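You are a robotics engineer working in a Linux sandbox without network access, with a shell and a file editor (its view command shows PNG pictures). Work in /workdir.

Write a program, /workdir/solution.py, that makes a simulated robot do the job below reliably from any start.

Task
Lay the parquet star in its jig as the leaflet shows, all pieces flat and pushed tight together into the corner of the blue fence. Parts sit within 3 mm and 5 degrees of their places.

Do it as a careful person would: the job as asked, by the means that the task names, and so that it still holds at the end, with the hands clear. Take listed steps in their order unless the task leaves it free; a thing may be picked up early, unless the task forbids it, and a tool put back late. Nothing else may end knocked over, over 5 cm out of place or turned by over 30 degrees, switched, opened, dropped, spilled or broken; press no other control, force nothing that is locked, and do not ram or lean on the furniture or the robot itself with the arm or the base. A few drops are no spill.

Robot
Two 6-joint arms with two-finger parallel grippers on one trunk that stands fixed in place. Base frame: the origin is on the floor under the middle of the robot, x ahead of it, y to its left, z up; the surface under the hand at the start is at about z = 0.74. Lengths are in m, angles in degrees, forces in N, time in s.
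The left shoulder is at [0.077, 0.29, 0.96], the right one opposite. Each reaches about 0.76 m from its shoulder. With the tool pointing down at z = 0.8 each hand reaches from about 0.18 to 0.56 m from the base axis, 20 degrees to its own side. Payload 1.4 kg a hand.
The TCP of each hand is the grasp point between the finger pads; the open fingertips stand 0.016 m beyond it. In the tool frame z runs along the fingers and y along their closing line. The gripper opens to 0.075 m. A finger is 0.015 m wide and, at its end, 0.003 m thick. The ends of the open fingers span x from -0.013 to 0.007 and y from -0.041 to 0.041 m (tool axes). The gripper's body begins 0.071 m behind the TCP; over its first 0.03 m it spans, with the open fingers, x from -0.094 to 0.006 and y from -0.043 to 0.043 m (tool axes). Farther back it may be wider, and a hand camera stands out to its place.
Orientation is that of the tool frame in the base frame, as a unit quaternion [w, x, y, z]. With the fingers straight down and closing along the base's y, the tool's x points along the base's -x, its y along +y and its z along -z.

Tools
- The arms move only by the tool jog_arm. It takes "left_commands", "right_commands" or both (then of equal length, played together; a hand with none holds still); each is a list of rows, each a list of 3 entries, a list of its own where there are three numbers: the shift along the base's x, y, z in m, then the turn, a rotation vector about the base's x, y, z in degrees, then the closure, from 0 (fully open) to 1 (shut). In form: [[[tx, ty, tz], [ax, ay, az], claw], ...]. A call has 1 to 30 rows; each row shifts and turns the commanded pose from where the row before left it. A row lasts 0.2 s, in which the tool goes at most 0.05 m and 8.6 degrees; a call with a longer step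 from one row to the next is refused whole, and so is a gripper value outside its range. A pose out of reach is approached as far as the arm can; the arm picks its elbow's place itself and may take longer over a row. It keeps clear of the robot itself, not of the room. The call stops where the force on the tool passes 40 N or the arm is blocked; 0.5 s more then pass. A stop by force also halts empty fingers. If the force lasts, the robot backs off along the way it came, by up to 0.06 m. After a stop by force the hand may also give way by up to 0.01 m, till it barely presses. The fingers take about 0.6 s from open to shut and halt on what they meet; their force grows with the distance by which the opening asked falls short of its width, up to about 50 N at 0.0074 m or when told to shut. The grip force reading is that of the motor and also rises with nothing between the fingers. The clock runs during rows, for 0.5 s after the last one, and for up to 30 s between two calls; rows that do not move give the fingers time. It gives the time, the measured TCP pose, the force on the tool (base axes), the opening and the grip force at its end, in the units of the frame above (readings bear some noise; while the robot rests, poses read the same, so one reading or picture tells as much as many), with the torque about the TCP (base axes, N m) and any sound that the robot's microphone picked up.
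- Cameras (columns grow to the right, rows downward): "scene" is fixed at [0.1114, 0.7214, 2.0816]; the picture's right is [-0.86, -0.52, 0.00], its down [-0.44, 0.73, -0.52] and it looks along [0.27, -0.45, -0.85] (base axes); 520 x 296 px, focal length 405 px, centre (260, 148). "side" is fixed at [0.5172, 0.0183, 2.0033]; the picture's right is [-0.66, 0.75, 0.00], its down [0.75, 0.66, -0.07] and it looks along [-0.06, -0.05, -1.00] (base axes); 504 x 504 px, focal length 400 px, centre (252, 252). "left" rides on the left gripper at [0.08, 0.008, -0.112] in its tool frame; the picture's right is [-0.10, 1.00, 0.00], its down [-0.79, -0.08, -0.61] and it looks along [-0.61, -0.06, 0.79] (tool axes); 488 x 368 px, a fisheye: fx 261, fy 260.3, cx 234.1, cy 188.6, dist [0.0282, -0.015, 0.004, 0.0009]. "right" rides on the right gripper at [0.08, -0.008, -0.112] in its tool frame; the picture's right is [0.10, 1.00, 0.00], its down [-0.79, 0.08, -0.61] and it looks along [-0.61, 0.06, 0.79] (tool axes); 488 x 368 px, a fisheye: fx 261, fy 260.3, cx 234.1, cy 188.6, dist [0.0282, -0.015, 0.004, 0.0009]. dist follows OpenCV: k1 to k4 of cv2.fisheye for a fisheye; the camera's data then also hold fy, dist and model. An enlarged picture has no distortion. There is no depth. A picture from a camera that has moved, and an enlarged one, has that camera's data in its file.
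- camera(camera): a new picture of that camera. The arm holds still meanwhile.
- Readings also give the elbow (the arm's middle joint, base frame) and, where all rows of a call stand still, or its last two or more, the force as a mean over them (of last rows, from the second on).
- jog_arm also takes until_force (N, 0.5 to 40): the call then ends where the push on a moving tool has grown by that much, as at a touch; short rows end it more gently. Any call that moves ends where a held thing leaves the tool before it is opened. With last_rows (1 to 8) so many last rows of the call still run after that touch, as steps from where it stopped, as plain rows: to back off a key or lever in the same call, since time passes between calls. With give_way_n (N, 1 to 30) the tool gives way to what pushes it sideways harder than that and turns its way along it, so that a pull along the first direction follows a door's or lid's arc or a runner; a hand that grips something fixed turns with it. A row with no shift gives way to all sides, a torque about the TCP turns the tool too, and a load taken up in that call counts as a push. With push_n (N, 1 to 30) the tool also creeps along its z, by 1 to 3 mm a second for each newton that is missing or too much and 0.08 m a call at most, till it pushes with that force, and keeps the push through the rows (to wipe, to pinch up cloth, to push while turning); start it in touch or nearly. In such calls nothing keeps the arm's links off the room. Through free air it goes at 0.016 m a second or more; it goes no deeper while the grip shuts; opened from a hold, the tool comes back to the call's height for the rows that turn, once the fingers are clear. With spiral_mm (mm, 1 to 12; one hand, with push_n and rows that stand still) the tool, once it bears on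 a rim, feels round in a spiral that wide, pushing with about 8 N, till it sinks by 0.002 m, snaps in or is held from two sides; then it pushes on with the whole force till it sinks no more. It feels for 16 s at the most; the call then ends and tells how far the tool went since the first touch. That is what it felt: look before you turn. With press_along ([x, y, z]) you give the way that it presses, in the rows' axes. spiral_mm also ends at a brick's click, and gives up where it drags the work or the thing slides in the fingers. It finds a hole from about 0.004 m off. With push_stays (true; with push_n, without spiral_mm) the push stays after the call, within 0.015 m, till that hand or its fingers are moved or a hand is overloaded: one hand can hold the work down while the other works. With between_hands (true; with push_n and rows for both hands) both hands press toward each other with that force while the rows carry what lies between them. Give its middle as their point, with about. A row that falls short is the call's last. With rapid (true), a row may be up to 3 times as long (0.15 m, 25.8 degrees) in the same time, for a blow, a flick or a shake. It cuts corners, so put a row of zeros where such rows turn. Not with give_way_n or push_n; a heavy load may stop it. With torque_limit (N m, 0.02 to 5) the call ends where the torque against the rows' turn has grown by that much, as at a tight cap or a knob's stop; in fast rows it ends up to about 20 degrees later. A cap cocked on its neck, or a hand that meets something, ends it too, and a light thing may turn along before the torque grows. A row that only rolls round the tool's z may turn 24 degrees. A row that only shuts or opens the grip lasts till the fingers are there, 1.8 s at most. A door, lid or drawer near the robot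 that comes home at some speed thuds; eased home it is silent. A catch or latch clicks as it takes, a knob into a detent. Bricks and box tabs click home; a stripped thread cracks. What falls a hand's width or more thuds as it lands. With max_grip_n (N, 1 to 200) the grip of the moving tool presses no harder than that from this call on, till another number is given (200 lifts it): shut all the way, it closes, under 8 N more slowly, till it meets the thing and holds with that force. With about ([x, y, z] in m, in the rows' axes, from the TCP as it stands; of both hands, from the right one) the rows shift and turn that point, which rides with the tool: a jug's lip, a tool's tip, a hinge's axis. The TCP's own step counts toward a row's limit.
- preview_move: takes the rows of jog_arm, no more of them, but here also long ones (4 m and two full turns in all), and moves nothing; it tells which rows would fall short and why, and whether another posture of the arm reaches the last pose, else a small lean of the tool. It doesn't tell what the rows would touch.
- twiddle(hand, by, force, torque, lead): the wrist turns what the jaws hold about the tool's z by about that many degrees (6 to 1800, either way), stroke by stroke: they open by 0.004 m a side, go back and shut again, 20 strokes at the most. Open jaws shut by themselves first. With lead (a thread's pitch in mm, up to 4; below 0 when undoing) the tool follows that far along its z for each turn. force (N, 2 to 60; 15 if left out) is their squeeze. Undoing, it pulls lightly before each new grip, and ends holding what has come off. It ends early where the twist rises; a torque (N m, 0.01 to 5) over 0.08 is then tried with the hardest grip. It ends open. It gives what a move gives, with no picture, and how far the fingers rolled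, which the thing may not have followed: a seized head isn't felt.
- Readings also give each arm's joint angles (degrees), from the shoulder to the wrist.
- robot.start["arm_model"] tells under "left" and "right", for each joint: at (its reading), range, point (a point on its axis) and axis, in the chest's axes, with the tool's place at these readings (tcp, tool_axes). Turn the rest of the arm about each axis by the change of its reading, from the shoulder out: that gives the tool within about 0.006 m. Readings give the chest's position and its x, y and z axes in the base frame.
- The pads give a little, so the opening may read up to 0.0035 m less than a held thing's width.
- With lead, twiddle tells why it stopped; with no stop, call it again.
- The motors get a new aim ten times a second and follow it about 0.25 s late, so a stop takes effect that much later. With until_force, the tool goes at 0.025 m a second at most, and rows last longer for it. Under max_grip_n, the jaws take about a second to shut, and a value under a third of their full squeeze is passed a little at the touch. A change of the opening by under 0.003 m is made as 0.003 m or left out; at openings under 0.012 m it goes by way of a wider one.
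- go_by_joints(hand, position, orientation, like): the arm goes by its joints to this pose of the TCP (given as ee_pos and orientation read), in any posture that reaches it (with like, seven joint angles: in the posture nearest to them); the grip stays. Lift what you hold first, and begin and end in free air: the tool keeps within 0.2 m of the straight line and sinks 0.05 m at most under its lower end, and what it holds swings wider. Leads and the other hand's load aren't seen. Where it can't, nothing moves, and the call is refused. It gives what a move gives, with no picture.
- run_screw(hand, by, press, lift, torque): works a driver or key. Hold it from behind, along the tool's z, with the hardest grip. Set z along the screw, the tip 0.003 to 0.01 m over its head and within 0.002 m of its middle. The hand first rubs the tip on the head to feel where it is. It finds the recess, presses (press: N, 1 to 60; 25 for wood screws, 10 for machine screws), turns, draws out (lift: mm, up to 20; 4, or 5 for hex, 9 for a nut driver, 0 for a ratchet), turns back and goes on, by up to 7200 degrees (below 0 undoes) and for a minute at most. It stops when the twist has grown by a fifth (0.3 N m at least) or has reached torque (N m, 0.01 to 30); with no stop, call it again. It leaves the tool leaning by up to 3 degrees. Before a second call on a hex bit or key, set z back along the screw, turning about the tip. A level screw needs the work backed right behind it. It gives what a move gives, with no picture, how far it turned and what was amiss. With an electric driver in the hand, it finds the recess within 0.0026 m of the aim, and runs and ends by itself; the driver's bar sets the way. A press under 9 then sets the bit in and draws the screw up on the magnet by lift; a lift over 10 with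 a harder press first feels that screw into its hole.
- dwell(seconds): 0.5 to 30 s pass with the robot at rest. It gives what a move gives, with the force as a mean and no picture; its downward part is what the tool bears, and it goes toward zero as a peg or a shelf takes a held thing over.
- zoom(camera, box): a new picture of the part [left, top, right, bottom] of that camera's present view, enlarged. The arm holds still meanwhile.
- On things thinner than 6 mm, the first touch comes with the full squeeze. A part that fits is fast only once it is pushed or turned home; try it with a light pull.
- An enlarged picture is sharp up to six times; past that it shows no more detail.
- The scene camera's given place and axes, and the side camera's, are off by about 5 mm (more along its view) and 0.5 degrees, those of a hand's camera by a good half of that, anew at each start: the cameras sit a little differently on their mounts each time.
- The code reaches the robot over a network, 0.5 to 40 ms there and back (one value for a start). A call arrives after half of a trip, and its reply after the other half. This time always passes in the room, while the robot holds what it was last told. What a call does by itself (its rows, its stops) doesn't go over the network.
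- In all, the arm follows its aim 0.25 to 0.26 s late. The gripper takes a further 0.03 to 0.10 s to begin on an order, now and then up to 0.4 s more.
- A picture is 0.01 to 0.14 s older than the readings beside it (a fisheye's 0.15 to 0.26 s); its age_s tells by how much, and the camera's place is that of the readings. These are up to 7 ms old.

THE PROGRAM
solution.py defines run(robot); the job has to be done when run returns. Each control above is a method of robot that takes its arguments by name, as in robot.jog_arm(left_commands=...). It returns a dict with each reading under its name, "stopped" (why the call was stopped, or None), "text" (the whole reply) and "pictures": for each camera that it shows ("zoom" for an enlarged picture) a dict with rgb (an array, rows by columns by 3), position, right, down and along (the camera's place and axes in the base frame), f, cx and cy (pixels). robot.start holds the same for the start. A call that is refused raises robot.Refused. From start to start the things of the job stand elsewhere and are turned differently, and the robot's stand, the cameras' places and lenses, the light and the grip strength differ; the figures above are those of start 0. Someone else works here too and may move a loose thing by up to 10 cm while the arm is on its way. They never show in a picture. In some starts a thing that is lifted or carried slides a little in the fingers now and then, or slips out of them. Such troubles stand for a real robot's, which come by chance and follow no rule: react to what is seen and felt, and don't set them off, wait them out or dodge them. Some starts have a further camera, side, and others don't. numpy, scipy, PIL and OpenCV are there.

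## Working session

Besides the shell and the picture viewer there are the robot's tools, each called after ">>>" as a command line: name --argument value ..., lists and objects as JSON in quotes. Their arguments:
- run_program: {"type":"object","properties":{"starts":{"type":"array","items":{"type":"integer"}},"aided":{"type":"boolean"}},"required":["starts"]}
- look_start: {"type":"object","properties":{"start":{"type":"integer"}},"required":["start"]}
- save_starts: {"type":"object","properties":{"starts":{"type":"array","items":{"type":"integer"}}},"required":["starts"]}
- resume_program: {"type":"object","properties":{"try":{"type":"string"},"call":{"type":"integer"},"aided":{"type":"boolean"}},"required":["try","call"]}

Start 0 reads:
time: 0.0
left_ee_pos: [0.3053, 0.1339, 0.9621]
left_orientation: [-0.001, 0.003, 1.0, -0.003]
left_contact_force: [-1.5, -0.2, -0.5]
left_moment: [-0.03, -0.04, -0.01]
left_gripper_width: 0.075
left_finger_force: 0.1
left_joint angles: [29.7, 13.5, 0.0, 93.6, 72.9, 89.7, 29.5]
left_elbow: [0.131, 0.2599, 1.2171]
right_ee_pos: [0.2493, -0.4742, 0.9617]
right_orientation: [0.0, 0.003, 1.0, -0.004]
right_contact_force: [0.9, -1.1, -0.9]
right_moment: [-0.03, -0.06, -0.03]
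right_gripper_width: 0.075
right_finger_force: 0.1
right_joint angles: [-36.6, 4.1, 0.0, 104.5, 71.1, 90.3, -36.2]
right_elbow: [0.0911, -0.323, 1.223]
chest position: [-0.0002, 0.0001, 0.96]
chest axes: [[1.0, 0.0, 0.0], [0.0, 1.0, 0.0], [0.0, 0.0, 1.0]]
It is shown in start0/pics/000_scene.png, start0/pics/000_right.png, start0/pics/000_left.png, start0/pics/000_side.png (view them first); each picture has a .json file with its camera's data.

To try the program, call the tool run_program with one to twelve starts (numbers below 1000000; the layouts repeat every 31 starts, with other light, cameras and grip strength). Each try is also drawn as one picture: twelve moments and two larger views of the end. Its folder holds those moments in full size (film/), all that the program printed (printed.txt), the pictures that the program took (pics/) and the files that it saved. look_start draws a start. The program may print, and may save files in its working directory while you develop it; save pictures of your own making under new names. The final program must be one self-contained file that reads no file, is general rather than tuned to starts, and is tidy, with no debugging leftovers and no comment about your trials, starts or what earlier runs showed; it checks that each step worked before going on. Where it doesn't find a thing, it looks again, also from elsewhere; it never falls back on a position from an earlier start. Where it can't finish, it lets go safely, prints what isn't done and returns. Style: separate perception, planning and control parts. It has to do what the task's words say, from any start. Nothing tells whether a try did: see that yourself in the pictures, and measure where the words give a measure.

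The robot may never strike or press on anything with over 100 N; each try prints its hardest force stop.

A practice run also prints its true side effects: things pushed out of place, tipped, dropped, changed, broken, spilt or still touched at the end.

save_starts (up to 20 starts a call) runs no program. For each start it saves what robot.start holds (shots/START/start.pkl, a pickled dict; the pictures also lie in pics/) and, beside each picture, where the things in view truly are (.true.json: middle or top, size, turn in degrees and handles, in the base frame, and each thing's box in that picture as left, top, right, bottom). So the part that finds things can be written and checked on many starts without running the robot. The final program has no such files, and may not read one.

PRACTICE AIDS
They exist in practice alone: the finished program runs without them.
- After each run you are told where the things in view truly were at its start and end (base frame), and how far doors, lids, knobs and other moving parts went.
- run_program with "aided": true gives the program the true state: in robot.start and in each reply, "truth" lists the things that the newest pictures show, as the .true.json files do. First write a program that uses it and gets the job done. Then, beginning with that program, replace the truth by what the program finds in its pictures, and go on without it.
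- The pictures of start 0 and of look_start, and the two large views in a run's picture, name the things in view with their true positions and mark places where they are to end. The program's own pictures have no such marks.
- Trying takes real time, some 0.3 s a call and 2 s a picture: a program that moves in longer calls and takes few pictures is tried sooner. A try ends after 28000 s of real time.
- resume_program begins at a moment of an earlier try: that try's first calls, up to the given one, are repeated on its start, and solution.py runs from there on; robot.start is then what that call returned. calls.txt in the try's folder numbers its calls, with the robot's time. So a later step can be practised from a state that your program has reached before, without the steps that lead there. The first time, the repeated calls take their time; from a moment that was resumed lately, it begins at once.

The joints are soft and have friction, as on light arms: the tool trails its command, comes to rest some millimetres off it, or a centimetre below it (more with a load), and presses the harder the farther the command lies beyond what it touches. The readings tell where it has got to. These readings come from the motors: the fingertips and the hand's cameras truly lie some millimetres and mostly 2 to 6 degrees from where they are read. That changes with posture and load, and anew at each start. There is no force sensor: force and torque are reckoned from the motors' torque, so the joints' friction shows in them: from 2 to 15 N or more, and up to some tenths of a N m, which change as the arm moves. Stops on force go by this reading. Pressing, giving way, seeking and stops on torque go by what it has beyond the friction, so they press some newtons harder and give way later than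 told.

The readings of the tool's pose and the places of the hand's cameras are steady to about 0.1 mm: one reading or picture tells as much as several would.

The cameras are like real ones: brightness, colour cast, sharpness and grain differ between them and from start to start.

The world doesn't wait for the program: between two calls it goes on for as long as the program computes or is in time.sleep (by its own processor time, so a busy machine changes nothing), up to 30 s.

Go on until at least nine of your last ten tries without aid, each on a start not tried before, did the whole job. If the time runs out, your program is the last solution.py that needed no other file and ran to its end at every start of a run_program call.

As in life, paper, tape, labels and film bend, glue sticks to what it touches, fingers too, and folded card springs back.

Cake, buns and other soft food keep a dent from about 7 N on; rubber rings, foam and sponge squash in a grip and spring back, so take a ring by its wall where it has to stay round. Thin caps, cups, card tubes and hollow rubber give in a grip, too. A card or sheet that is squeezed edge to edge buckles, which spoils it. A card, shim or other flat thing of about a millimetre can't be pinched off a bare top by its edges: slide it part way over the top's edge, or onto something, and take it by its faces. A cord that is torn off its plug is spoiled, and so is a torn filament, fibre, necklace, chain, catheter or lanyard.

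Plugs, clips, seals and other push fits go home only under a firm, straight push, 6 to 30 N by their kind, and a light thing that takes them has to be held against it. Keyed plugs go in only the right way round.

```bash
cd /workdir && ls -laR . | head -60 && for f in start0/pics/*.json; do echo $f; cat $f; echo; done; nproc; free -g; python3 -V
```

```text
.:
total 16
drwxr-xr-x  4 agent agent 4096 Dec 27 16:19 .
drwxr-xr-x 22 root  root  4096 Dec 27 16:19 ..
drwxr-xr-x  2 agent agent 4096 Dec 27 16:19 pics
drwxr-xr-x  3 agent agent 4096 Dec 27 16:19 start0

./pics:
total 8
drwxr-xr-x 2 agent agent 4096 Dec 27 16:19 .
drwxr-xr-x 4 agent agent 4096 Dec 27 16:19 ..

./start0:
total 12
drwxr-xr-x 3 agent agent 4096 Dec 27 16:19 .
drwxr-xr-x 4 agent agent 4096 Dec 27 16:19 ..
drwxr-xr-x 2 agent agent 4096 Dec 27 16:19 pics

./start0/pics:
total 1244
drwxr-xr-x 2 agent agent   4096 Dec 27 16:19 .
drwxr-xr-x 3 agent agent   4096 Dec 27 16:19 ..
-rw-r--r-- 1 agent agent    272 Jan  1  1970 000_left.json
-rw-r--r-- 1 agent agent 282070 Jan  1  1970 000_left.png
-rw-r--r-- 1 agent agent    272 Jan  1  1970 000_right.json
-rw-r--r-- 1 agent agent 285266 Jan  1  1970 000_right.png
-rw-r--r-- 1 agent agent    199 Jan  1  1970 000_scene.json
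-rw-r--r-- 1 agent agent 266572 Jan  1  1970 000_scene.png
-rw-r--r-- 1 agent agent    194 Jan  1  1970 000_side.json
-rw-r--r-- 1 agent agent 408833 Jan  1  1970 000_side.png
start0/pics/000_left.json
{"position": [0.2249, 0.144, 1.0737], "right": [0.1007, 0.9949, -0.008], "down": [0.7879, -0.0748, 0.6112], "along": [0.6074, -0.0678, -0.7915], "f": 261.0, "cx": 234.1, "cy": 188.6, "fy": 260.3, "dist": [0.0282, -0.015, 0.004, 0.0009], "model": "fisheye", "age_s": 0.234}
start0/pics/000_right.json
{"position": [0.1694, -0.4806, 1.0723], "right": [-0.0928, 0.9957, -0.0091], "down": [0.7873, 0.079, 0.6115], "along": [0.6096, 0.0496, -0.7912], "f": 261.0, "cx": 234.1, "cy": 188.6, "fy": 260.3, "dist": [0.0282, -0.015, 0.004, 0.0009], "model": "fisheye", "age_s": 0.17}
start0/pics/000_scene.json
{"position": [0.1114, 0.7214, 2.0816], "right": [-0.8571, -0.5152, 0.0], "down": [-0.4385, 0.7295, -0.5248], "along": [0.2704, -0.4498, -0.8512], "f": 404.7, "cx": 260.0, "cy": 148.0, "age_s": 0.131}
start0/pics/000_side.json
{"position": [0.5172, 0.0183, 2.0033], "right": [-0.6578, 0.7532, 0.0], "down": [0.7512, 0.6561, -0.073], "along": [-0.055, -0.048, -0.9973], "f": 400.3, "cx": 252.0, "cy": 252.0, "age_s": 0.12}
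2
               total        used        free      shared  buff/cache   available
Mem:               3           0           3           0           0           3
Swap:              0           0           0
Python 3.13.15
```

View /workdir/start0/pics/000_scene.png

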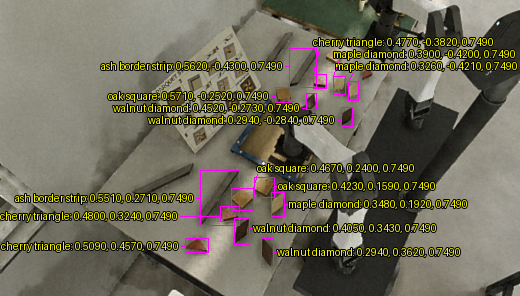

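View /workdir/start0/pics/000_side.png

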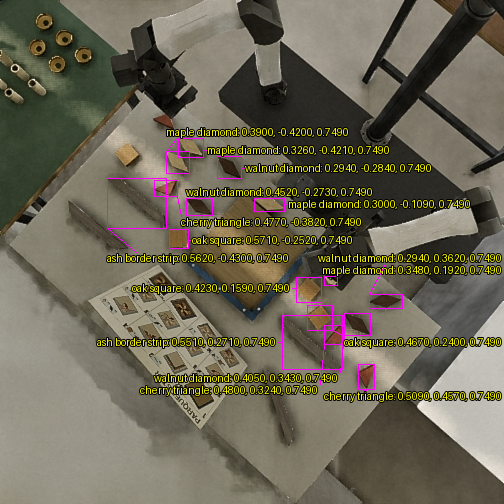

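View /workdir/start0/pics/000_left.png

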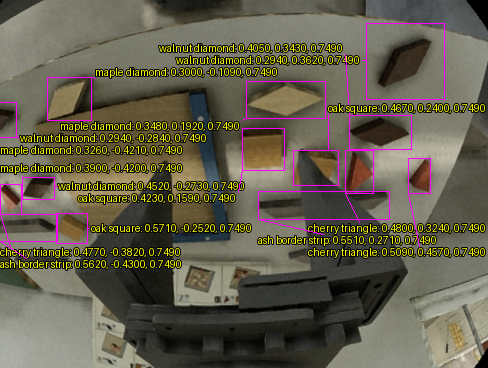

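View /workdir/start0/pics/000_right.png

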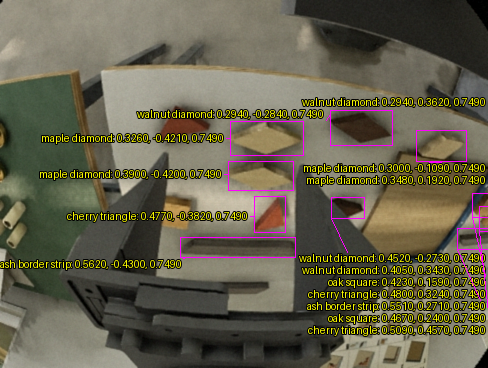

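>>> save_starts --starts '[0,1,2,3,4,5,6,7,8,9,10,11,12,13,14,15,16,17,18,19]'

```text
shots/0: start.pkl, pics/000_scene.true.json, pics/000_right.true.json, pics/000_left.true.json, pics/000_side.true.json
shots/1: start.pkl, pics/000_scene.true.json, pics/000_right.true.json, pics/000_left.true.json, pics/000_side.true.json
shots/2: start.pkl, pics/000_scene.true.json, pics/000_right.true.json, pics/000_left.true.json, pics/000_side.true.json
shots/3: start.pkl, pics/000_scene.true.json, pics/000_right.true.json, pics/000_left.true.json, pics/000_side.true.json
shots/4: start.pkl, pics/000_scene.true.json, pics/000_right.true.json, pics/000_left.true.json, pics/000_side.true.json
shots/5: start.pkl, pics/000_scene.true.json, pics/000_right.true.json, pics/000_left.true.json, pics/000_side.true.json
shots/6: start.pkl, pics/000_scene.true.json, pics/000_right.true.json, pics/000_left.true.json, pics/000_side.true.json
shots/7: start.pkl, pics/000_scene.true.json, pics/000_right.true.json, pics/000_left.true.json, pics/000_side.true.json
shots/8: start.pkl, pics/000_scene.true.json, pics/000_right.true.json, pics/000_left.true.json, pics/000_side.true.json
shots/9: start.pkl, pics/000_scene.true.json, pics/000_right.true.json, pics/000_left.true.json, pics/000_side.true.json
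shots/10: start.pkl, pics/000_scene.true.json, pics/000_right.true.json, pics/000_left.true.json, pics/000_side.true.json
shots/11: start.pkl, pics/000_scene.true.json, pics/000_right.true.json, pics/000_left.true.json, pics/000_side.true.json
shots/12: start.pkl, pics/000_scene.true.json, pics/000_right.true.json, pics/000_left.true.json, pics/000_side.true.json
shots/13: start.pkl, pics/000_scene.true.json, pics/000_right.true.json, pics/000_left.true.json, pics/000_side.true.json
shots/14: start.pkl, pics/000_scene.true.json, pics/000_right.true.json, pics/000_left.true.json, pics/000_side.true.json
shots/15: start.pkl, pics/000_scene.true.json, pics/000_right.true.json, pics/000_left.true.json, pics/000_side.true.json
shots/16: start.pkl, pics/000_scene.true.json, pics/000_right.true.json, pics/000_left.true.json, pics/000_side.true.json
shots/17: start.pkl, pics/000_scene.true.json, pics/000_right.true.json, pics/000_left.true.json, pics/000_side.true.json
shots/18: start.pkl, pics/000_scene.true.json, pics/000_right.true.json, pics/000_left.true.json, pics/000_side.true.json
shots/19: start.pkl, pics/000_scene.true.json, pics/000_right.true.json, pics/000_left.true.json, pics/000_side.true.json
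```

```bash
cd /workdir && ls -R shots | head -40; ls shots/*/pics | grep side.png | wc -l; cat shots/0/pics/*side.true.json
```

```text
shots:
0
1
10
11
12
13
14
15
16
17
18
19
2
3
4
5
6
7
8
9

shots/0:
pics
start.pkl

shots/0/pics:
000_left.json
000_left.png
000_left.true.json
000_right.json
000_right.png
000_right.true.json
000_scene.json
000_scene.png
000_scene.true.json
000_side.json
000_side.png
000_side.true.json

20
{"time_s": 0.0, "things": [{"name": "maple diamond", "centre": [0.348, 0.192, 0.749], "size": [0.101, 0.042, 0.019], "yaw": -89.0, "tilt": 0, "foot_top_z": [0.74, 0.759], "box": [324, 276, 337, 285]}, {"name": "walnut diamond", "centre": [0.294, -0.284, 0.749], "size": [0.101, 0.042, 0.019], "yaw": -91.0, "tilt": 0, "foot_top_z": [0.74, 0.759], "box": [217, 156, 241, 178]}, {"name": "maple diamond", "centre": [0.3, -0.109, 0.749], "size": [0.101, 0.042, 0.019], "yaw": -67.0, "tilt": 0, "foot_top_z": [0.74, 0.759], "box": [254, 198, 284, 211]}, {"name": "walnut diamond", "centre": [0.452, -0.273, 0.749], "size": [0.101, 0.042, 0.019], "yaw": -81.0, "tilt": 0, "foot_top_z": [0.74, 0.759], "box": [186, 198, 212, 215]}, {"name": "maple diamond", "centre": [0.326, -0.421, 0.749], "size": [0.101, 0.042, 0.019], "yaw": -84.0, "tilt": 0, "foot_top_z": [0.74, 0.759], "box": [178, 138, 203, 157]}, {"name": "walnut diamond", "centre": [0.294, 0.362, 0.749], "size": [0.101, 0.042, 0.019], "yaw": -44.0, "tilt": 0, "foot_top_z": [0.74, 0.759], "box": [369, 294, 402, 308]}, {"name": "maple diamond", "centre": [0.39, -0.42, 0.749], "size": [0.101, 0.042, 0.019], "yaw": -92.0, "tilt": 0, "foot_top_z": [0.74, 0.759], "box": [166, 151, 189, 173]}, {"name": "walnut diamond", "centre": [0.405, 0.343, 0.749], "size": [0.101, 0.042, 0.019], "yaw": -89.0, "tilt": 0, "foot_top_z":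 [0.74, 0.759], "box": [344, 313, 370, 335]}, {"name": "oak square", "centre": [0.423, 0.159, 0.749], "size": [0.055, 0.055, 0.019], "yaw": -91.0, "tilt": 0, "foot_top_z": [0.74, 0.759], "box": [296, 277, 321, 302]}, {"name": "cherry triangle", "centre": [0.48, 0.324, 0.749], "size": [0.077, 0.038, 0.019], "yaw": 0.0, "tilt": 0, "foot_top_z": [0.74, 0.759], "box": [324, 325, 342, 344]}, {"name": "ash border strip", "centre": [0.551, 0.271, 0.749], "size": [0.243, 0.028, 0.019], "yaw": -90.0, "tilt": 0, "foot_top_z": [0.74, 0.759], "box": [282, 315, 342, 369]}, {"name": "oak square", "centre": [0.571, -0.252, 0.749], "size": [0.055, 0.055, 0.019], "yaw": -137.0, "tilt": 0, "foot_top_z": [0.74, 0.759], "box": [169, 229, 188, 248]}, {"name": "cherry triangle", "centre": [0.477, -0.382, 0.749], "size": [0.077, 0.038, 0.019], "yaw": -25.0, "tilt": 0, "foot_top_z": [0.74, 0.759], "box": [154, 180, 177, 196]}, {"name": "ash border strip", "centre": [0.562, -0.43, 0.749], "size": [0.243, 0.028, 0.019], "yaw": 91.0, "tilt": 0, "foot_top_z": [0.74, 0.759], "box": [107, 178, 166, 228]}, {"name": "oak square", "centre": [0.467, 0.24, 0.749], "size": [0.055, 0.055, 0.019], "yaw": -103.0, "tilt": 0, "foot_top_z": [0.74, 0.759], "box": [307, 305, 332, 330]}, {"name": "cherry triangle", "centre": [0.509, 0.457, 0.749], "size": [0.077, 0.038, 0.019], "yaw": -157.0, "tilt": 0, "foot_top_z": [0.74, 0.759], "box": [358, 364, 374, 389]}]}
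```

>>> save_starts --starts '[20,21,22,23,24,25,26,27,28,29,30]'

```text
shots/20: start.pkl, pics/000_scene.true.json, pics/000_right.true.json, pics/000_left.true.json, pics/000_side.true.json
shots/21: start.pkl, pics/000_scene.true.json, pics/000_right.true.json, pics/000_left.true.json, pics/000_side.true.json
shots/22: start.pkl, pics/000_scene.true.json, pics/000_right.true.json, pics/000_left.true.json, pics/000_side.true.json
shots/23: start.pkl, pics/000_scene.true.json, pics/000_right.true.json, pics/000_left.true.json, pics/000_side.true.json
shots/24: start.pkl, pics/000_scene.true.json, pics/000_right.true.json, pics/000_left.true.json, pics/000_side.true.json
shots/25: start.pkl, pics/000_scene.true.json, pics/000_right.true.json, pics/000_left.true.json, pics/000_side.true.json
shots/26: start.pkl, pics/000_scene.true.json, pics/000_right.true.json, pics/000_left.true.json, pics/000_side.true.json
shots/27: start.pkl, pics/000_scene.true.json, pics/000_right.true.json, pics/000_left.true.json, pics/000_side.true.json
shots/28: start.pkl, pics/000_scene.true.json, pics/000_right.true.json, pics/000_left.true.json, pics/000_side.true.json
shots/29: start.pkl, pics/000_scene.true.json, pics/000_right.true.json, pics/000_left.true.json, pics/000_side.true.json
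shots/30: start.pkl, pics/000_scene.true.json, pics/000_right.true.json, pics/000_left.true.json, pics/000_side.true.json
```

```bash
cd /workdir && cat > peek.py <<'E'
import pickle,sys
d=pickle.load(open('shots/0/start.pkl','rb'))
def show(d,ind=0):
    for k,v in d.items():
        if isinstance(v,dict):
            print(' '*ind+str(k)); show(v,ind+2)
        elif hasattr(v,'shape') and v.size>20: print(' '*ind+str(k),v.shape)
        else: print(' '*ind+str(k),str(v)[:1500])
show(d)
E
python3 peek.py; python3 -c "
import cv2
im=cv2.imread('shots/0/pics/000_side.png'); cv2.imwrite('/tmp/a.png',cv2.resize(im,None,fx=2.5,fy=2.5,interpolation=cv2.INTER_CUBIC))"; pip list 2>/dev/null
```

```text
stopped None
text time: 0.0
left_ee_pos: [0.3053, 0.1339, 0.9621]
left_orientation: [-0.001, 0.003, 1.0, -0.003]
left_contact_force: [-1.5, -0.2, -0.5]
left_moment: [-0.03, -0.04, -0.01]
left_gripper_width: 0.075
left_finger_force: 0.1
left_joint angles: [29.7, 13.5, 0.0, 93.6, 72.9, 89.7, 29.5]
left_elbow: [0.131, 0.2599, 1.2171]
right_ee_pos: [0.2493, -0.4742, 0.9617]
right_orientation: [0.0, 0.003, 1.0, -0.004]
right_contact_force: [0.9, -1.1, -0.9]
right_moment: [-0.03, -0.06, -0.03]
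right_gripper_width: 0.075
right_finger_force: 0.1
right_joint angles: [-36.6, 4.1, 0.0, 104.5, 71.1, 90.3, -36.2]
right_elbow: [0.0911, -0.323, 1.223]
chest position: [-0.0002, 0.0001, 0.96]
chest axes: [[1.0, 0.0, 0.0], [0.0, 1.0, 0.0], [0.0, 0.0, 1.0]]
time 0.0
left_ee_pos [0.3053, 0.1339, 0.9621]
left_orientation [-0.001, 0.003, 1.0, -0.003]
left_contact_force [-1.5, -0.2, -0.5]
left_moment [-0.03, -0.04, -0.01]
left_gripper_width 0.075
left_finger_force 0.1
left_joint angles [29.7, 13.5, 0.0, 93.6, 72.9, 89.7, 29.5]
left_elbow [0.131, 0.2599, 1.2171]
right_ee_pos [0.2493, -0.4742, 0.9617]
right_orientation [0.0, 0.003, 1.0, -0.004]
right_contact_force [0.9, -1.1, -0.9]
right_moment [-0.03, -0.06, -0.03]
right_gripper_width 0.075
right_finger_force 0.1
right_joint angles [-36.6, 4.1, 0.0, 104.5, 71.1, 90.3, -36.2]
right_elbow [0.0911, -0.323, 1.223]
chest position [-0.0002, 0.0001, 0.96]
chest axes [[1.0, 0.0, 0.0], [0.0, 1.0, 0.0], [0.0, 0.0, 1.0]]
pictures
  scene
    position [0.1114 0.7214 2.0816]
    right [-0.8571 -0.5152  0.    ]
    down [-0.4385  0.7295 -0.5248]
    along [ 0.2704 -0.4498 -0.8512]
    f 404.7
    cx 260.0
    cy 148.0
    age_s 0.131
    rgb (296, 520, 3)
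  right
    position [ 0.1694 -0.4806  1.0723]
    right [-0.0928  0.9957 -0.0091]
    down [0.7873 0.079  0.6115]
    along [ 0.6096  0.0496 -0.7912]
    f 261.0
    cx 234.1
    cy 188.6
    fy 260.3
    dist [ 0.0282 -0.015   0.004   0.0009]
    model fisheye
    age_s 0.17
    rgb (368, 488, 3)
  left
    position [0.2249 0.144  1.0737]
    right [ 0.1007  0.9949 -0.008 ]
    down [ 0.7879 -0.0748  0.6112]
    along [ 0.6074 -0.0678 -0.7915]
    f 261.0
    cx 234.1
    cy 188.6
    fy 260.3
    dist [ 0.0282 -0.015   0.004   0.0009]
    model fisheye
    age_s 0.234
    rgb (368, 488, 3)
  side
    position [0.5172 0.0183 2.0033]
    right [-0.6578  0.7532  0.    ]
    down [ 0.7512  0.6561 -0.073 ]
    along [-0.055  -0.048  -0.9973]
    f 400.3
    cx 252.0
    cy 252.0
    age_s 0.12
    rgb (504, 504, 3)
arm_model
  left
    at [29.71, 13.48, 0.0, 93.57, 72.87, 89.65, 29.45]
    range [[-148.0, 173.0], [-88.0, 118.0], [0.0, 0.0], [2.0, 175.0], [-88.0, 88.0], [2.0, 178.0], [-118.0, 118.0]]
    point [[0.06, 0.3, -0.0409], [0.0774, 0.2901, 0.0], [0.0774, 0.2901, 0.0], [0.1308, 0.2596, 0.2567], [0.3495, 0.1347, 0.2422], [0.3839, 0.1151, 0.1683], [0.3495, 0.1345, 0.1329]]
    axis [[0.0, 0.0, -1.0], [0.4957, 0.8685, 0.0], [0.0, 0.0, 0.0], [0.4957, 0.8685, 0.0], [0.4957, 0.8685, 0.0], [0.8685, -0.4957, 0.0014], [0.0018, 0.0059, 1.0]]
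    slides [False, False, False, False, False, False, False]
    tcp [0.3053, 0.1339, 0.002]
    tool_axes [[-1.0, 0.0046, 0.0017], [0.0045, 1.0, -0.006], [-0.0018, -0.0059, -1.0]]
  right
    at [-36.59, 4.1, 0.0, 104.54, 71.1, 90.35, -36.24]
    range [[-148.0, 173.0], [-88.0, 118.0], [0.0, 0.0], [2.0, 175.0], [-88.0, 88.0], [2.0, 178.0], [-118.0, 118.0]]
    point [[0.06, -0.3, -0.0409], [0.0761, -0.3119, 0.0], [0.0761, -0.3119, 0.0], [0.0912, -0.3232, 0.2633], [0.293, -0.473, 0.2419], [0.325, -0.4967, 0.1681], [0.2933, -0.4734, 0.1326]]
    axis [[0.0, 0.0, 1.0], [0.5961, 0.8029, 0.0], [0.0, 0.0, 0.0], [0.5961, 0.8029, 0.0], [0.5961, 0.8029, 0.0], [-0.8029, 0.5961, -0.0045], [0.0, -0.0076, -1.0]]
    slides [False, False, False, False, False, False, False]
    tcp [0.2493, -0.4742, 0.0016]
    tool_axes [[-1.0, 0.0061, 0.0], [0.0061, 1.0, -0.0076], [0.0, -0.0076, -1.0]]
```

View /tmp/a.png

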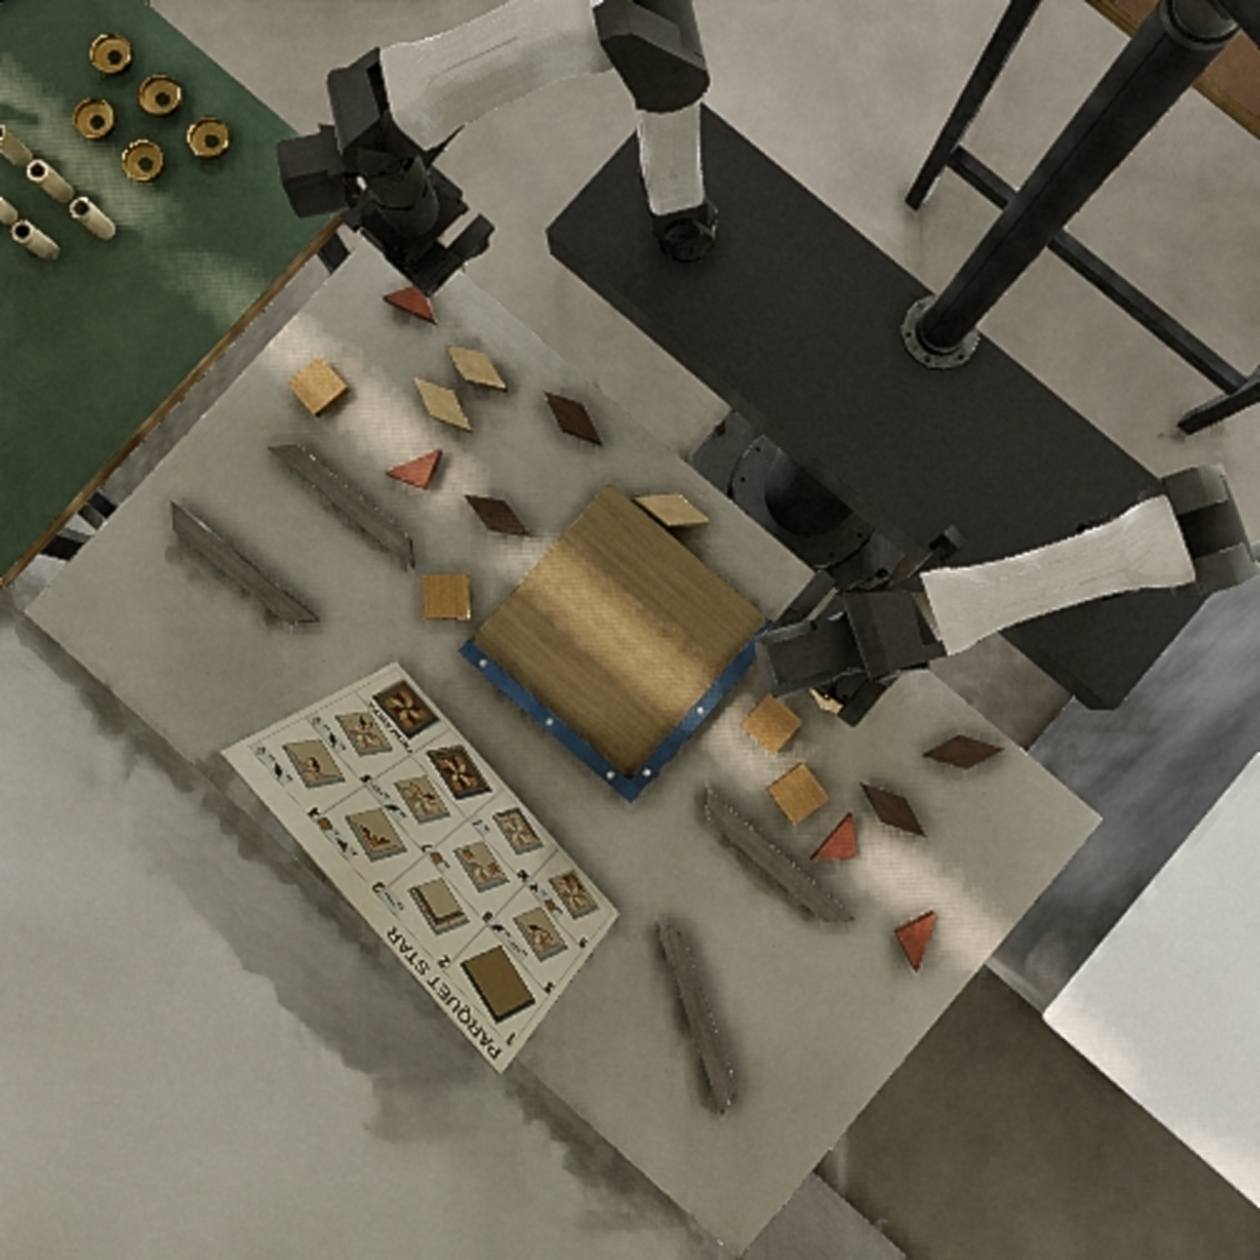

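```bash
cd /workdir && python3 -c "
import cv2,numpy as np,os
for k,rng in enumerate([range(0,12),range(12,24),range(24,31)]):
    ims=[]
    for i in rng:
        p=f'shots/{i}/pics/000_side.png'
        im=cv2.imread(p) if os.path.exists(p) else np.zeros((504,504,3),np.uint8)
        im=cv2.resize(im,(480,480))
        cv2.putText(im,str(i),(5,25),0,0.9,(0,255,255),2)
        ims.append(im)
    while len(ims)%4: ims.append(np.zeros_like(ims[0]))
    cv2.imwrite(f'/tmp/m{k}.png',np.vstack([np.hstack(ims[j:j+4]) for j in range(0,len(ims),4)]))
"
cat > solution.py <<'E'
import numpy as np
from PIL import Image
def run(robot):
    print(robot.start.keys())
    print(robot.start.get('truth'))
    r=robot.zoom(camera='side',box=[80,255,260,435])
    print(r['text']); print({k:(v if k!='rgb' else v.shape) for k,v in r['pictures']['zoom'].items()})
    for b in ([85,255,175,345],[130,290,220,380],[165,340,255,430],[175,190,315,330]):
        r=robot.zoom(camera='side',box=b)
        print({k:(v if k!='rgb' else v.shape) for k,v in r['pictures']['zoom'].items()})
    r=robot.zoom(camera='scene',box=[150,20,270,160])
    print({k:(v if k!='rgb' else v.shape) for k,v in r['pictures']['zoom'].items()})
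    r=robot.zoom(camera='left',box=[150,60,330,200])
    print({k:(v if k!='rgb' else v.shape) for k,v in r['pictures']['zoom'].items()})
    print(r.keys())
    print(r.get('truth'))
E
```

```text
(no output)
```

>>> run_program --starts '[0]' --aided true

```text
start 0: the program ran to its end; ended at 0 s after 7 calls; force stops 0; side effects: none; picture: runs/003_start0/film.png
truly, at the start (base frame, m): maple diamond middle [0.348, 0.192, 0.749], turned -89.0 degrees; walnut diamond middle [0.294, -0.284, 0.749], turned -91.0 degrees; maple diamond middle [0.3, -0.109, 0.749], turned -67.0 degrees; walnut diamond middle [0.452, -0.273, 0.749], turned -81.0 degrees; maple diamond middle [0.326, -0.421, 0.749], turned -84.0 degrees; walnut diamond middle [0.294, 0.362, 0.749], turned -44.0 degrees; maple diamond middle [0.39, -0.42, 0.749], turned -92.0 degrees; walnut diamond middle [0.405, 0.343, 0.749], turned -89.0 degrees; oak square middle [0.423, 0.159, 0.749], turned -91.0 degrees; cherry triangle middle [0.48, 0.324, 0.749], turned 0.0 degrees; ash border strip middle [0.551, 0.271, 0.749], turned -90.0 degrees; oak square middle [0.571, -0.252, 0.749], turned -137.0 degrees; cherry triangle middle [0.477, -0.382, 0.749], turned -25.0 degrees; ash border strip middle [0.562, -0.43, 0.749], turned 91.0 degrees; oak square middle [0.467, 0.24, 0.749], turned -103.0 degrees; cherry triangle middle [0.509, 0.457, 0.749], turned -157.0 degrees
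truly, at the end (base frame, m): maple diamond middle [0.348, 0.192, 0.749], turned -89.0 degrees; walnut diamond middle [0.294, -0.284, 0.749], turned -91.0 degrees; maple diamond middle [0.3, -0.109, 0.749], turned -67.0 degrees; walnut diamond middle [0.452, -0.273, 0.749], turned -81.0 degrees; maple diamond middle [0.326, -0.421, 0.749], turned -84.0 degrees; walnut diamond middle [0.294, 0.362, 0.749], turned -44.0 degrees; maple diamond middle [0.39, -0.42, 0.749], turned -92.0 degrees; walnut diamond middle [0.405, 0.343, 0.749], turned -89.0 degrees; oak square middle [0.423, 0.159, 0.749], turned -91.0 degrees; cherry triangle middle [0.48, 0.324, 0.749], turned 0.0 degrees; ash border strip middle [0.551, 0.271, 0.749], turned -90.0 degrees; oak square middle [0.571, -0.252, 0.749], turned -137.0 degrees; cherry triangle middle [0.477, -0.382, 0.749], turned -25.0 degrees; ash border strip middle [0.562, -0.43, 0.749], turned 91.0 degrees; oak square middle [0.467, 0.24, 0.749], turned -103.0 degrees; cherry triangle middle [0.509, 0.457, 0.749], turned -157.0 degrees
25.9, 'cx': 226.4, 'cy': 405.1, 'age_s': 0.208, 'rgb': (488, 488, 3)}
dict_keys(['stopped', 'text', '2.40 times; it has an f, cx and cy of its own', 'truth', 'pictures'])
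[{'name': 'maple diamond', 'centre': [0.348, 0.192, 0.749], 'size': [0.101, 0.042, 0.019], 'yaw': -89.0, 'tilt': 0, 'foot_top_z': [0.74, 0.759]}, {'name': 'walnut diamond', 'centre': [0.294, -0.284, 0.749], 'size': [0.101, 0.042, 0.019], 'yaw': -91.0, 'tilt': 0, 'foot_top_z': [0.74, 0.759]}, {'name': 'maple diamond', 'centre': [0.3, -0.109, 0.749], 'size': [0.101, 0.042, 0.019], 'yaw': -67.0, 'tilt': 0, 'foot_top_z': [0.74, 0.759]}, {'name': 'walnut diamond', 'centre': [0.452, -0.273, 0.749], 'size': [0.101, 0.042, 0.019], 'yaw': -81.0, 'tilt': 0, 'foot_top_z': [0.74, 0.759]}, {'name': 'maple diamond', 'centre': [0.326, -0.421, 0.749], 'size': [0.101, 0.042, 0.019], 'yaw': -84.0, 'tilt': 0, 'foot_top_z': [0.74, 0.759]}, {'name': 'walnut diamond', 'centre': [0.294, 0.362, 0.749], 'size': [0.101, 0.042, 0.019], 'yaw': -44.0, 'tilt': 0, 'foot_top_z': [0.74, 0.759]}, {'name': 'maple diamond', 'centre': [0.39, -0.42, 0.749], 'size': [0.101, 0.042, 0.019], 'yaw': -92.0, 'tilt': 0, 'foot_top_z': [0.74, 0.759]}, {'name': 'walnut diamond', 'centre': [0.405, 0.343, 0.749], 'size': [0.101, 0.042, 0.019], 'yaw': -89.0, 'tilt': 0, 'foot_top_z': [0.74, 0.759]}, {'name': 'oak square', 'centre': [0.423, 0.159, 0.749], 'size': [0.055, 0.055, 0.019], 'yaw': -91.0, 'tilt': 0, 'foot_top_z': [0.74, 0.759]}, {'name': 'cherry triangle', 'centre': [0.48, 0.324, 0.749], 'size': [0.077, 0.038, 0.019], 'yaw': 0.0, 'tilt': 0, 'foot_top_z': [0.74, 0.759]}, {'name': 'ash border strip', 'centre': [0.551, 0.271, 0.749], 'size': [0.243, 0.028, 0.019], 'yaw': -90.0, 'tilt': 0, 'foot_top_z': [0.74, 0.759]}, {'name': 'oak square', 'centre': [0.571, -0.252, 0.749], 'size': [0.055, 0.055, 0.019], 'yaw': -137.0, 'tilt': 0, 'foot_top_z': [0.74, 0.759]}, {'name': 'cherry triangle', 'centre': [0.477, -0.382, 0.749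], 'size': [0.077, 0.038, 0.019], 'yaw': -25.0, 'tilt': 0, 'foot_top_z': [0.74, 0.759]}, {'name': 'ash border strip', 'centre': [0.562, -0.43, 0.749], 'size': [0.243, 0.028, 0.019], 'yaw': 91.0, 'tilt': 0, 'foot_top_z': [0.74, 0.759]}, {'name': 'oak square', 'centre': [0.467, 0.24, 0.749], 'size': [0.055, 0.055, 0.019], 'yaw': -103.0, 'tilt': 0, 'foot_top_z': [0.74, 0.759]}, {'name': 'cherry triangle', 'centre': [0.509, 0.457, 0.749], 'size': [0.077, 0.038, 0.019], 'yaw': -157.0, 'tilt': 0, 'foot_top_z': [0.74, 0.759]}]
```

View /tmp/m0.png

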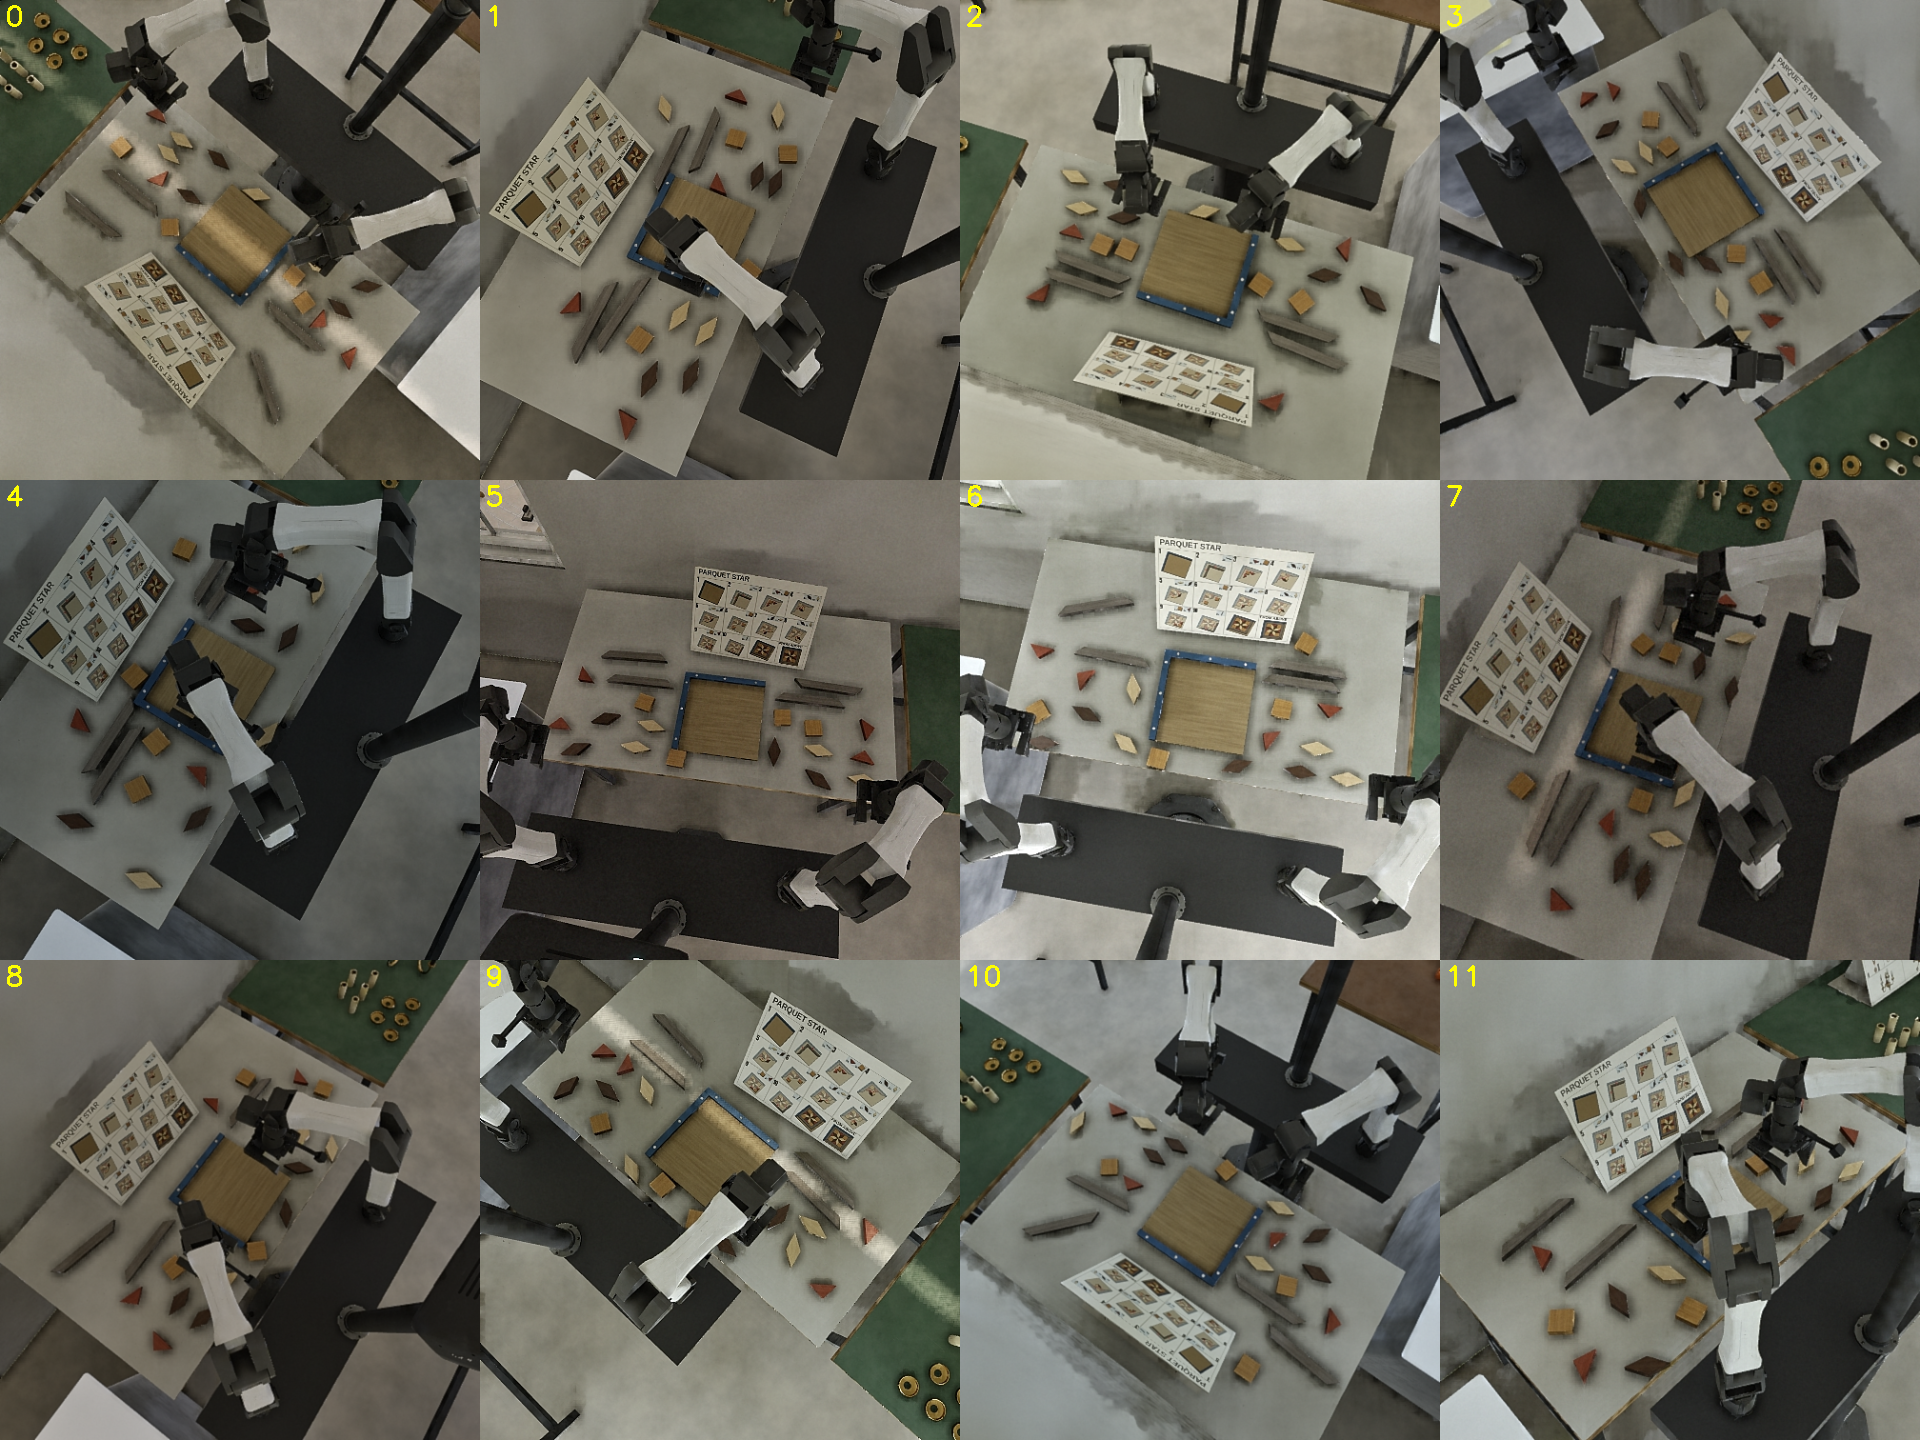

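```bash
cd /workdir && ls -R runs/003_start0 | head -50; cut -c1-700 runs/003_start0/printed.txt; cat runs/003_start0/calls.txt; ls shots/*/pics | grep -c side.png
```

```text
runs/003_start0:
calls.txt
film
film.png
pics
printed.txt
solution.py

runs/003_start0/film:
00_0s.png
01_0s.png
02_0s.png
03_0s.png
04_0s.png
05_0s.png
06_0s.png
07_0s.png
08_0s.png
09_0s.png
10_0s.png
11_0s.png

runs/003_start0/pics:
000_left.json
000_left.png
000_right.json
000_right.png
000_scene.json
000_scene.png
000_side.json
000_side.png
001_zoom.json
001_zoom.png
002_zoom.json
002_zoom.png
003_zoom.json
003_zoom.png
004_zoom.json
004_zoom.png
005_zoom.json
005_zoom.png
006_zoom.json
006_zoom.png
007_zoom.json
007_zoom.png
dict_keys(['stopped', 'text', 'time', 'left_ee_pos', 'left_orientation', 'left_contact_force', 'left_moment', 'left_gripper_width', 'left_finger_force', 'left_joint angles', 'left_elbow', 'right_ee_pos', 'right_orientation', 'right_contact_force', 'right_moment', 'right_gripper_width', 'right_finger_force', 'right_joint angles', 'right_elbow', 'chest position', 'chest axes', 'truth', 'pictures', 'arm_model'])
[{'name': 'maple diamond', 'centre': [0.348, 0.192, 0.749], 'size': [0.101, 0.042, 0.019], 'yaw': -89.0, 'tilt': 0, 'foot_top_z': [0.74, 0.759]}, {'name': 'walnut diamond', 'centre': [0.294, -0.284, 0.749], 'size': [0.101, 0.042, 0.019], 'yaw': -91.0, 'tilt': 0, 'foot_top_z': [0.74, 0.759]}, {'name': 'maple diamond', 'centre': [0.3, -0.109, 0.749], 'size': [0.101, 0.042, 0.019], 'yaw': -67.0, 'tilt': 0, 'foot_top_z': [0.74, 0.759]}, {'name': 'walnut diamond', 'centre': [0.452, -0.273, 0.749], 'size': [0.101, 0.042, 0.019], 'yaw': -81.0, 'tilt': 0, 'foot_top_z': [0.74, 0.759]}, {'name': 'maple diamond', 'centre': [0.326, -0.421, 0.749], 'size': [0.101, 0.042, 0.019],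 'yaw': -84.0, 'tilt': 0, 
2.80 times; it has an f, cx and cy of its own
{'position': array([0.5172, 0.0183, 2.0033]), 'right': array([-0.6578,  0.7532,  0.    ]), 'down': array([ 0.7512,  0.6561, -0.073 ]), 'along': array([-0.055 , -0.048 , -0.9973]), 'f': 1120.8, 'cx': 481.6, 'cy': -8.4, 'age_s': 0.136, 'rgb': (504, 504, 3)}
{'position': array([0.5172, 0.0183, 2.0033]), 'right': array([-0.6578,  0.7532,  0.    ]), 'down': array([ 0.7512,  0.6561, -0.073 ]), 'along': array([-0.055 , -0.048 , -0.9973]), 'f': 2241.7, 'cx': 935.2, 'cy': -16.8, 'age_s': 0.133, 'rgb': (504, 504, 3)}
{'position': array([0.5172, 0.0183, 2.0033]), 'right': array([-0.6578,  0.7532,  0.    ]), 'down': array([ 0.7512,  0.6561, -0.073 ]), 'along': array([-0.055 , -0.048 , -0.9973]), 'f': 2241.7, 'cx': 683.2, 'cy': -212.8, 'age_s': 0.107, 'rgb': (504, 504, 3)}
{'position': array([0.5172, 0.0183, 2.0033]), 'right': array([-0.6578,  0.7532,  0.    ]), 'down': array([ 0.7512,  0.6561, -0.073 ]), 'along': array([-0.055 , -0.048 , -0.9973]), 'f': 2241.7, 'cx': 487.2, 'cy': -492.8, 'age_s': 0.137, 'rgb': (504, 504, 3)}
{'position': array([0.5172, 0.0183, 2.0033]), 'right': array([-0.6578,  0.7532,  0.    ]), 'down': array([ 0.7512,  0.6561, -0.073 ]), 'along': array([-0.055 , -0.048 , -0.9973]), 'f': 1441.1, 'cx': 277.2, 'cy': 223.2, 'age_s': 0.123, 'rgb': (504, 504, 3)}
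{'position': array([0.1114, 0.7214, 2.0816]), 'right': array([-0.8571, -0.5152,  0.    ]), 'down': array([-0.4385,  0.7295, -0.5248]), 'along': array([ 0.2704, -0.4498, -0.8512]), 'f': 855.6, 'cx': 365.7, 'cy': 270.6, 'age_s': 0.108, 'rgb': (296, 520, 3)}
{'position': array([0.2248, 0.144 , 1.0737]), 'right': array([ 0.101 ,  0.9948, -0.0082]), 'down': array([ 0.788 , -0.0749,  0.6111]), 'along': array([ 0.6073, -0.0682, -0.7915]), 'f': 625.9, 'cx': 226.4, 'cy': 405.1, 'age_s': 0.208, 'rgb': (488, 488, 3)}
dict_keys(['stopped', 'text', '2.40 times; it has an f, cx and cy of its own', 'truth', 'pictures'])
[{'name': 'maple diamond', 'centre': [0.348, 0.192, 0.749], 'size': [0.101, 0.042, 0.019], 'yaw': -89.0, 'tilt': 0, 'foot_top_z': [0.74, 0.759]}, {'name': 'walnut diamond', 'centre': [0.294, -0.284, 0.749], 'size': [0.101, 0.042, 0.019], 'yaw': -91.0, 'tilt': 0, 'foot_top_z': [0.74, 0.759]}, {'name': 'maple diamond', 'centre': [0.3, -0.109, 0.749], 'size': [0.101, 0.042, 0.019], 'yaw': -67.0, 'tilt': 0, 'foot_top_z': [0.74, 0.759]}, {'name': 'walnut diamond', 'centre': [0.452, -0.273, 0.749], 'size': [0.101, 0.042, 0.019], 'yaw': -81.0, 'tilt': 0, 'foot_top_z': [0.74, 0.759]}, {'name': 'maple diamond', 'centre': [0.326, -0.421, 0.749], 'size': [0.101, 0.042, 0.019], 'yaw': -84.0, 'tilt': 0, 
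1 0.1 s zoom
2 0.1 s zoom
3 0.1 s zoom
4 0.1 s zoom
5 0.2 s zoom
6 0.2 s zoom
7 0.2 s zoom
31
```

View /workdir/runs/003_start0/film.png

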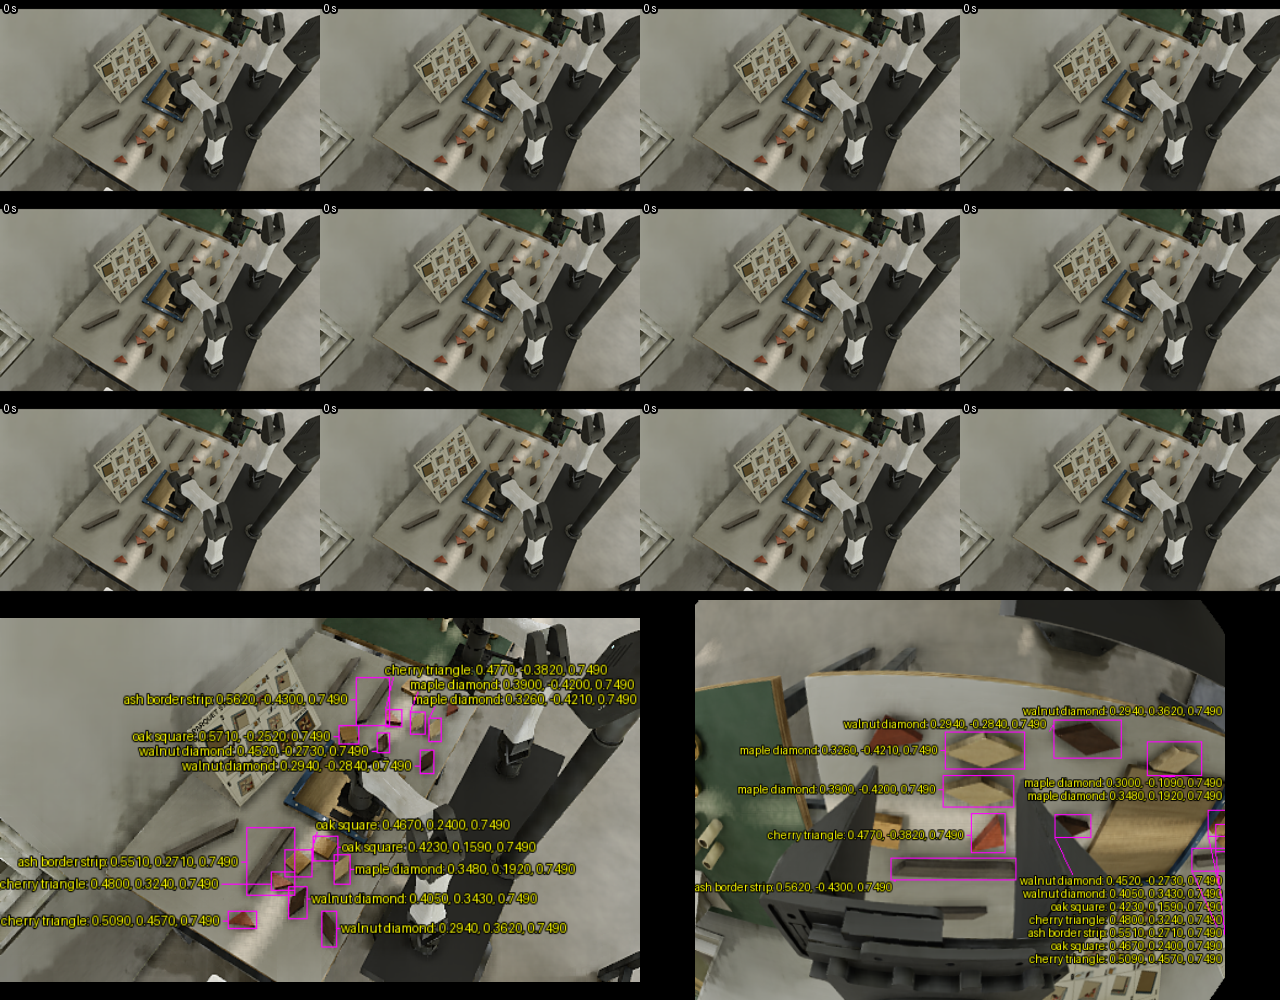

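```bash
cd /workdir && cat > solution.py <<'E'
import numpy as np
from PIL import Image
def run(robot):
    r=robot.zoom(camera='side',box=[200,30,380,210])
    for x in (202,244,286,322):
        for y in (66,110):
            r=robot.zoom(camera='side',box=[x-5,y-5,x+55,y+55])
    r=robot.zoom(camera='side',box=[185,165,325,305])
E
```

```text
(no output)
```

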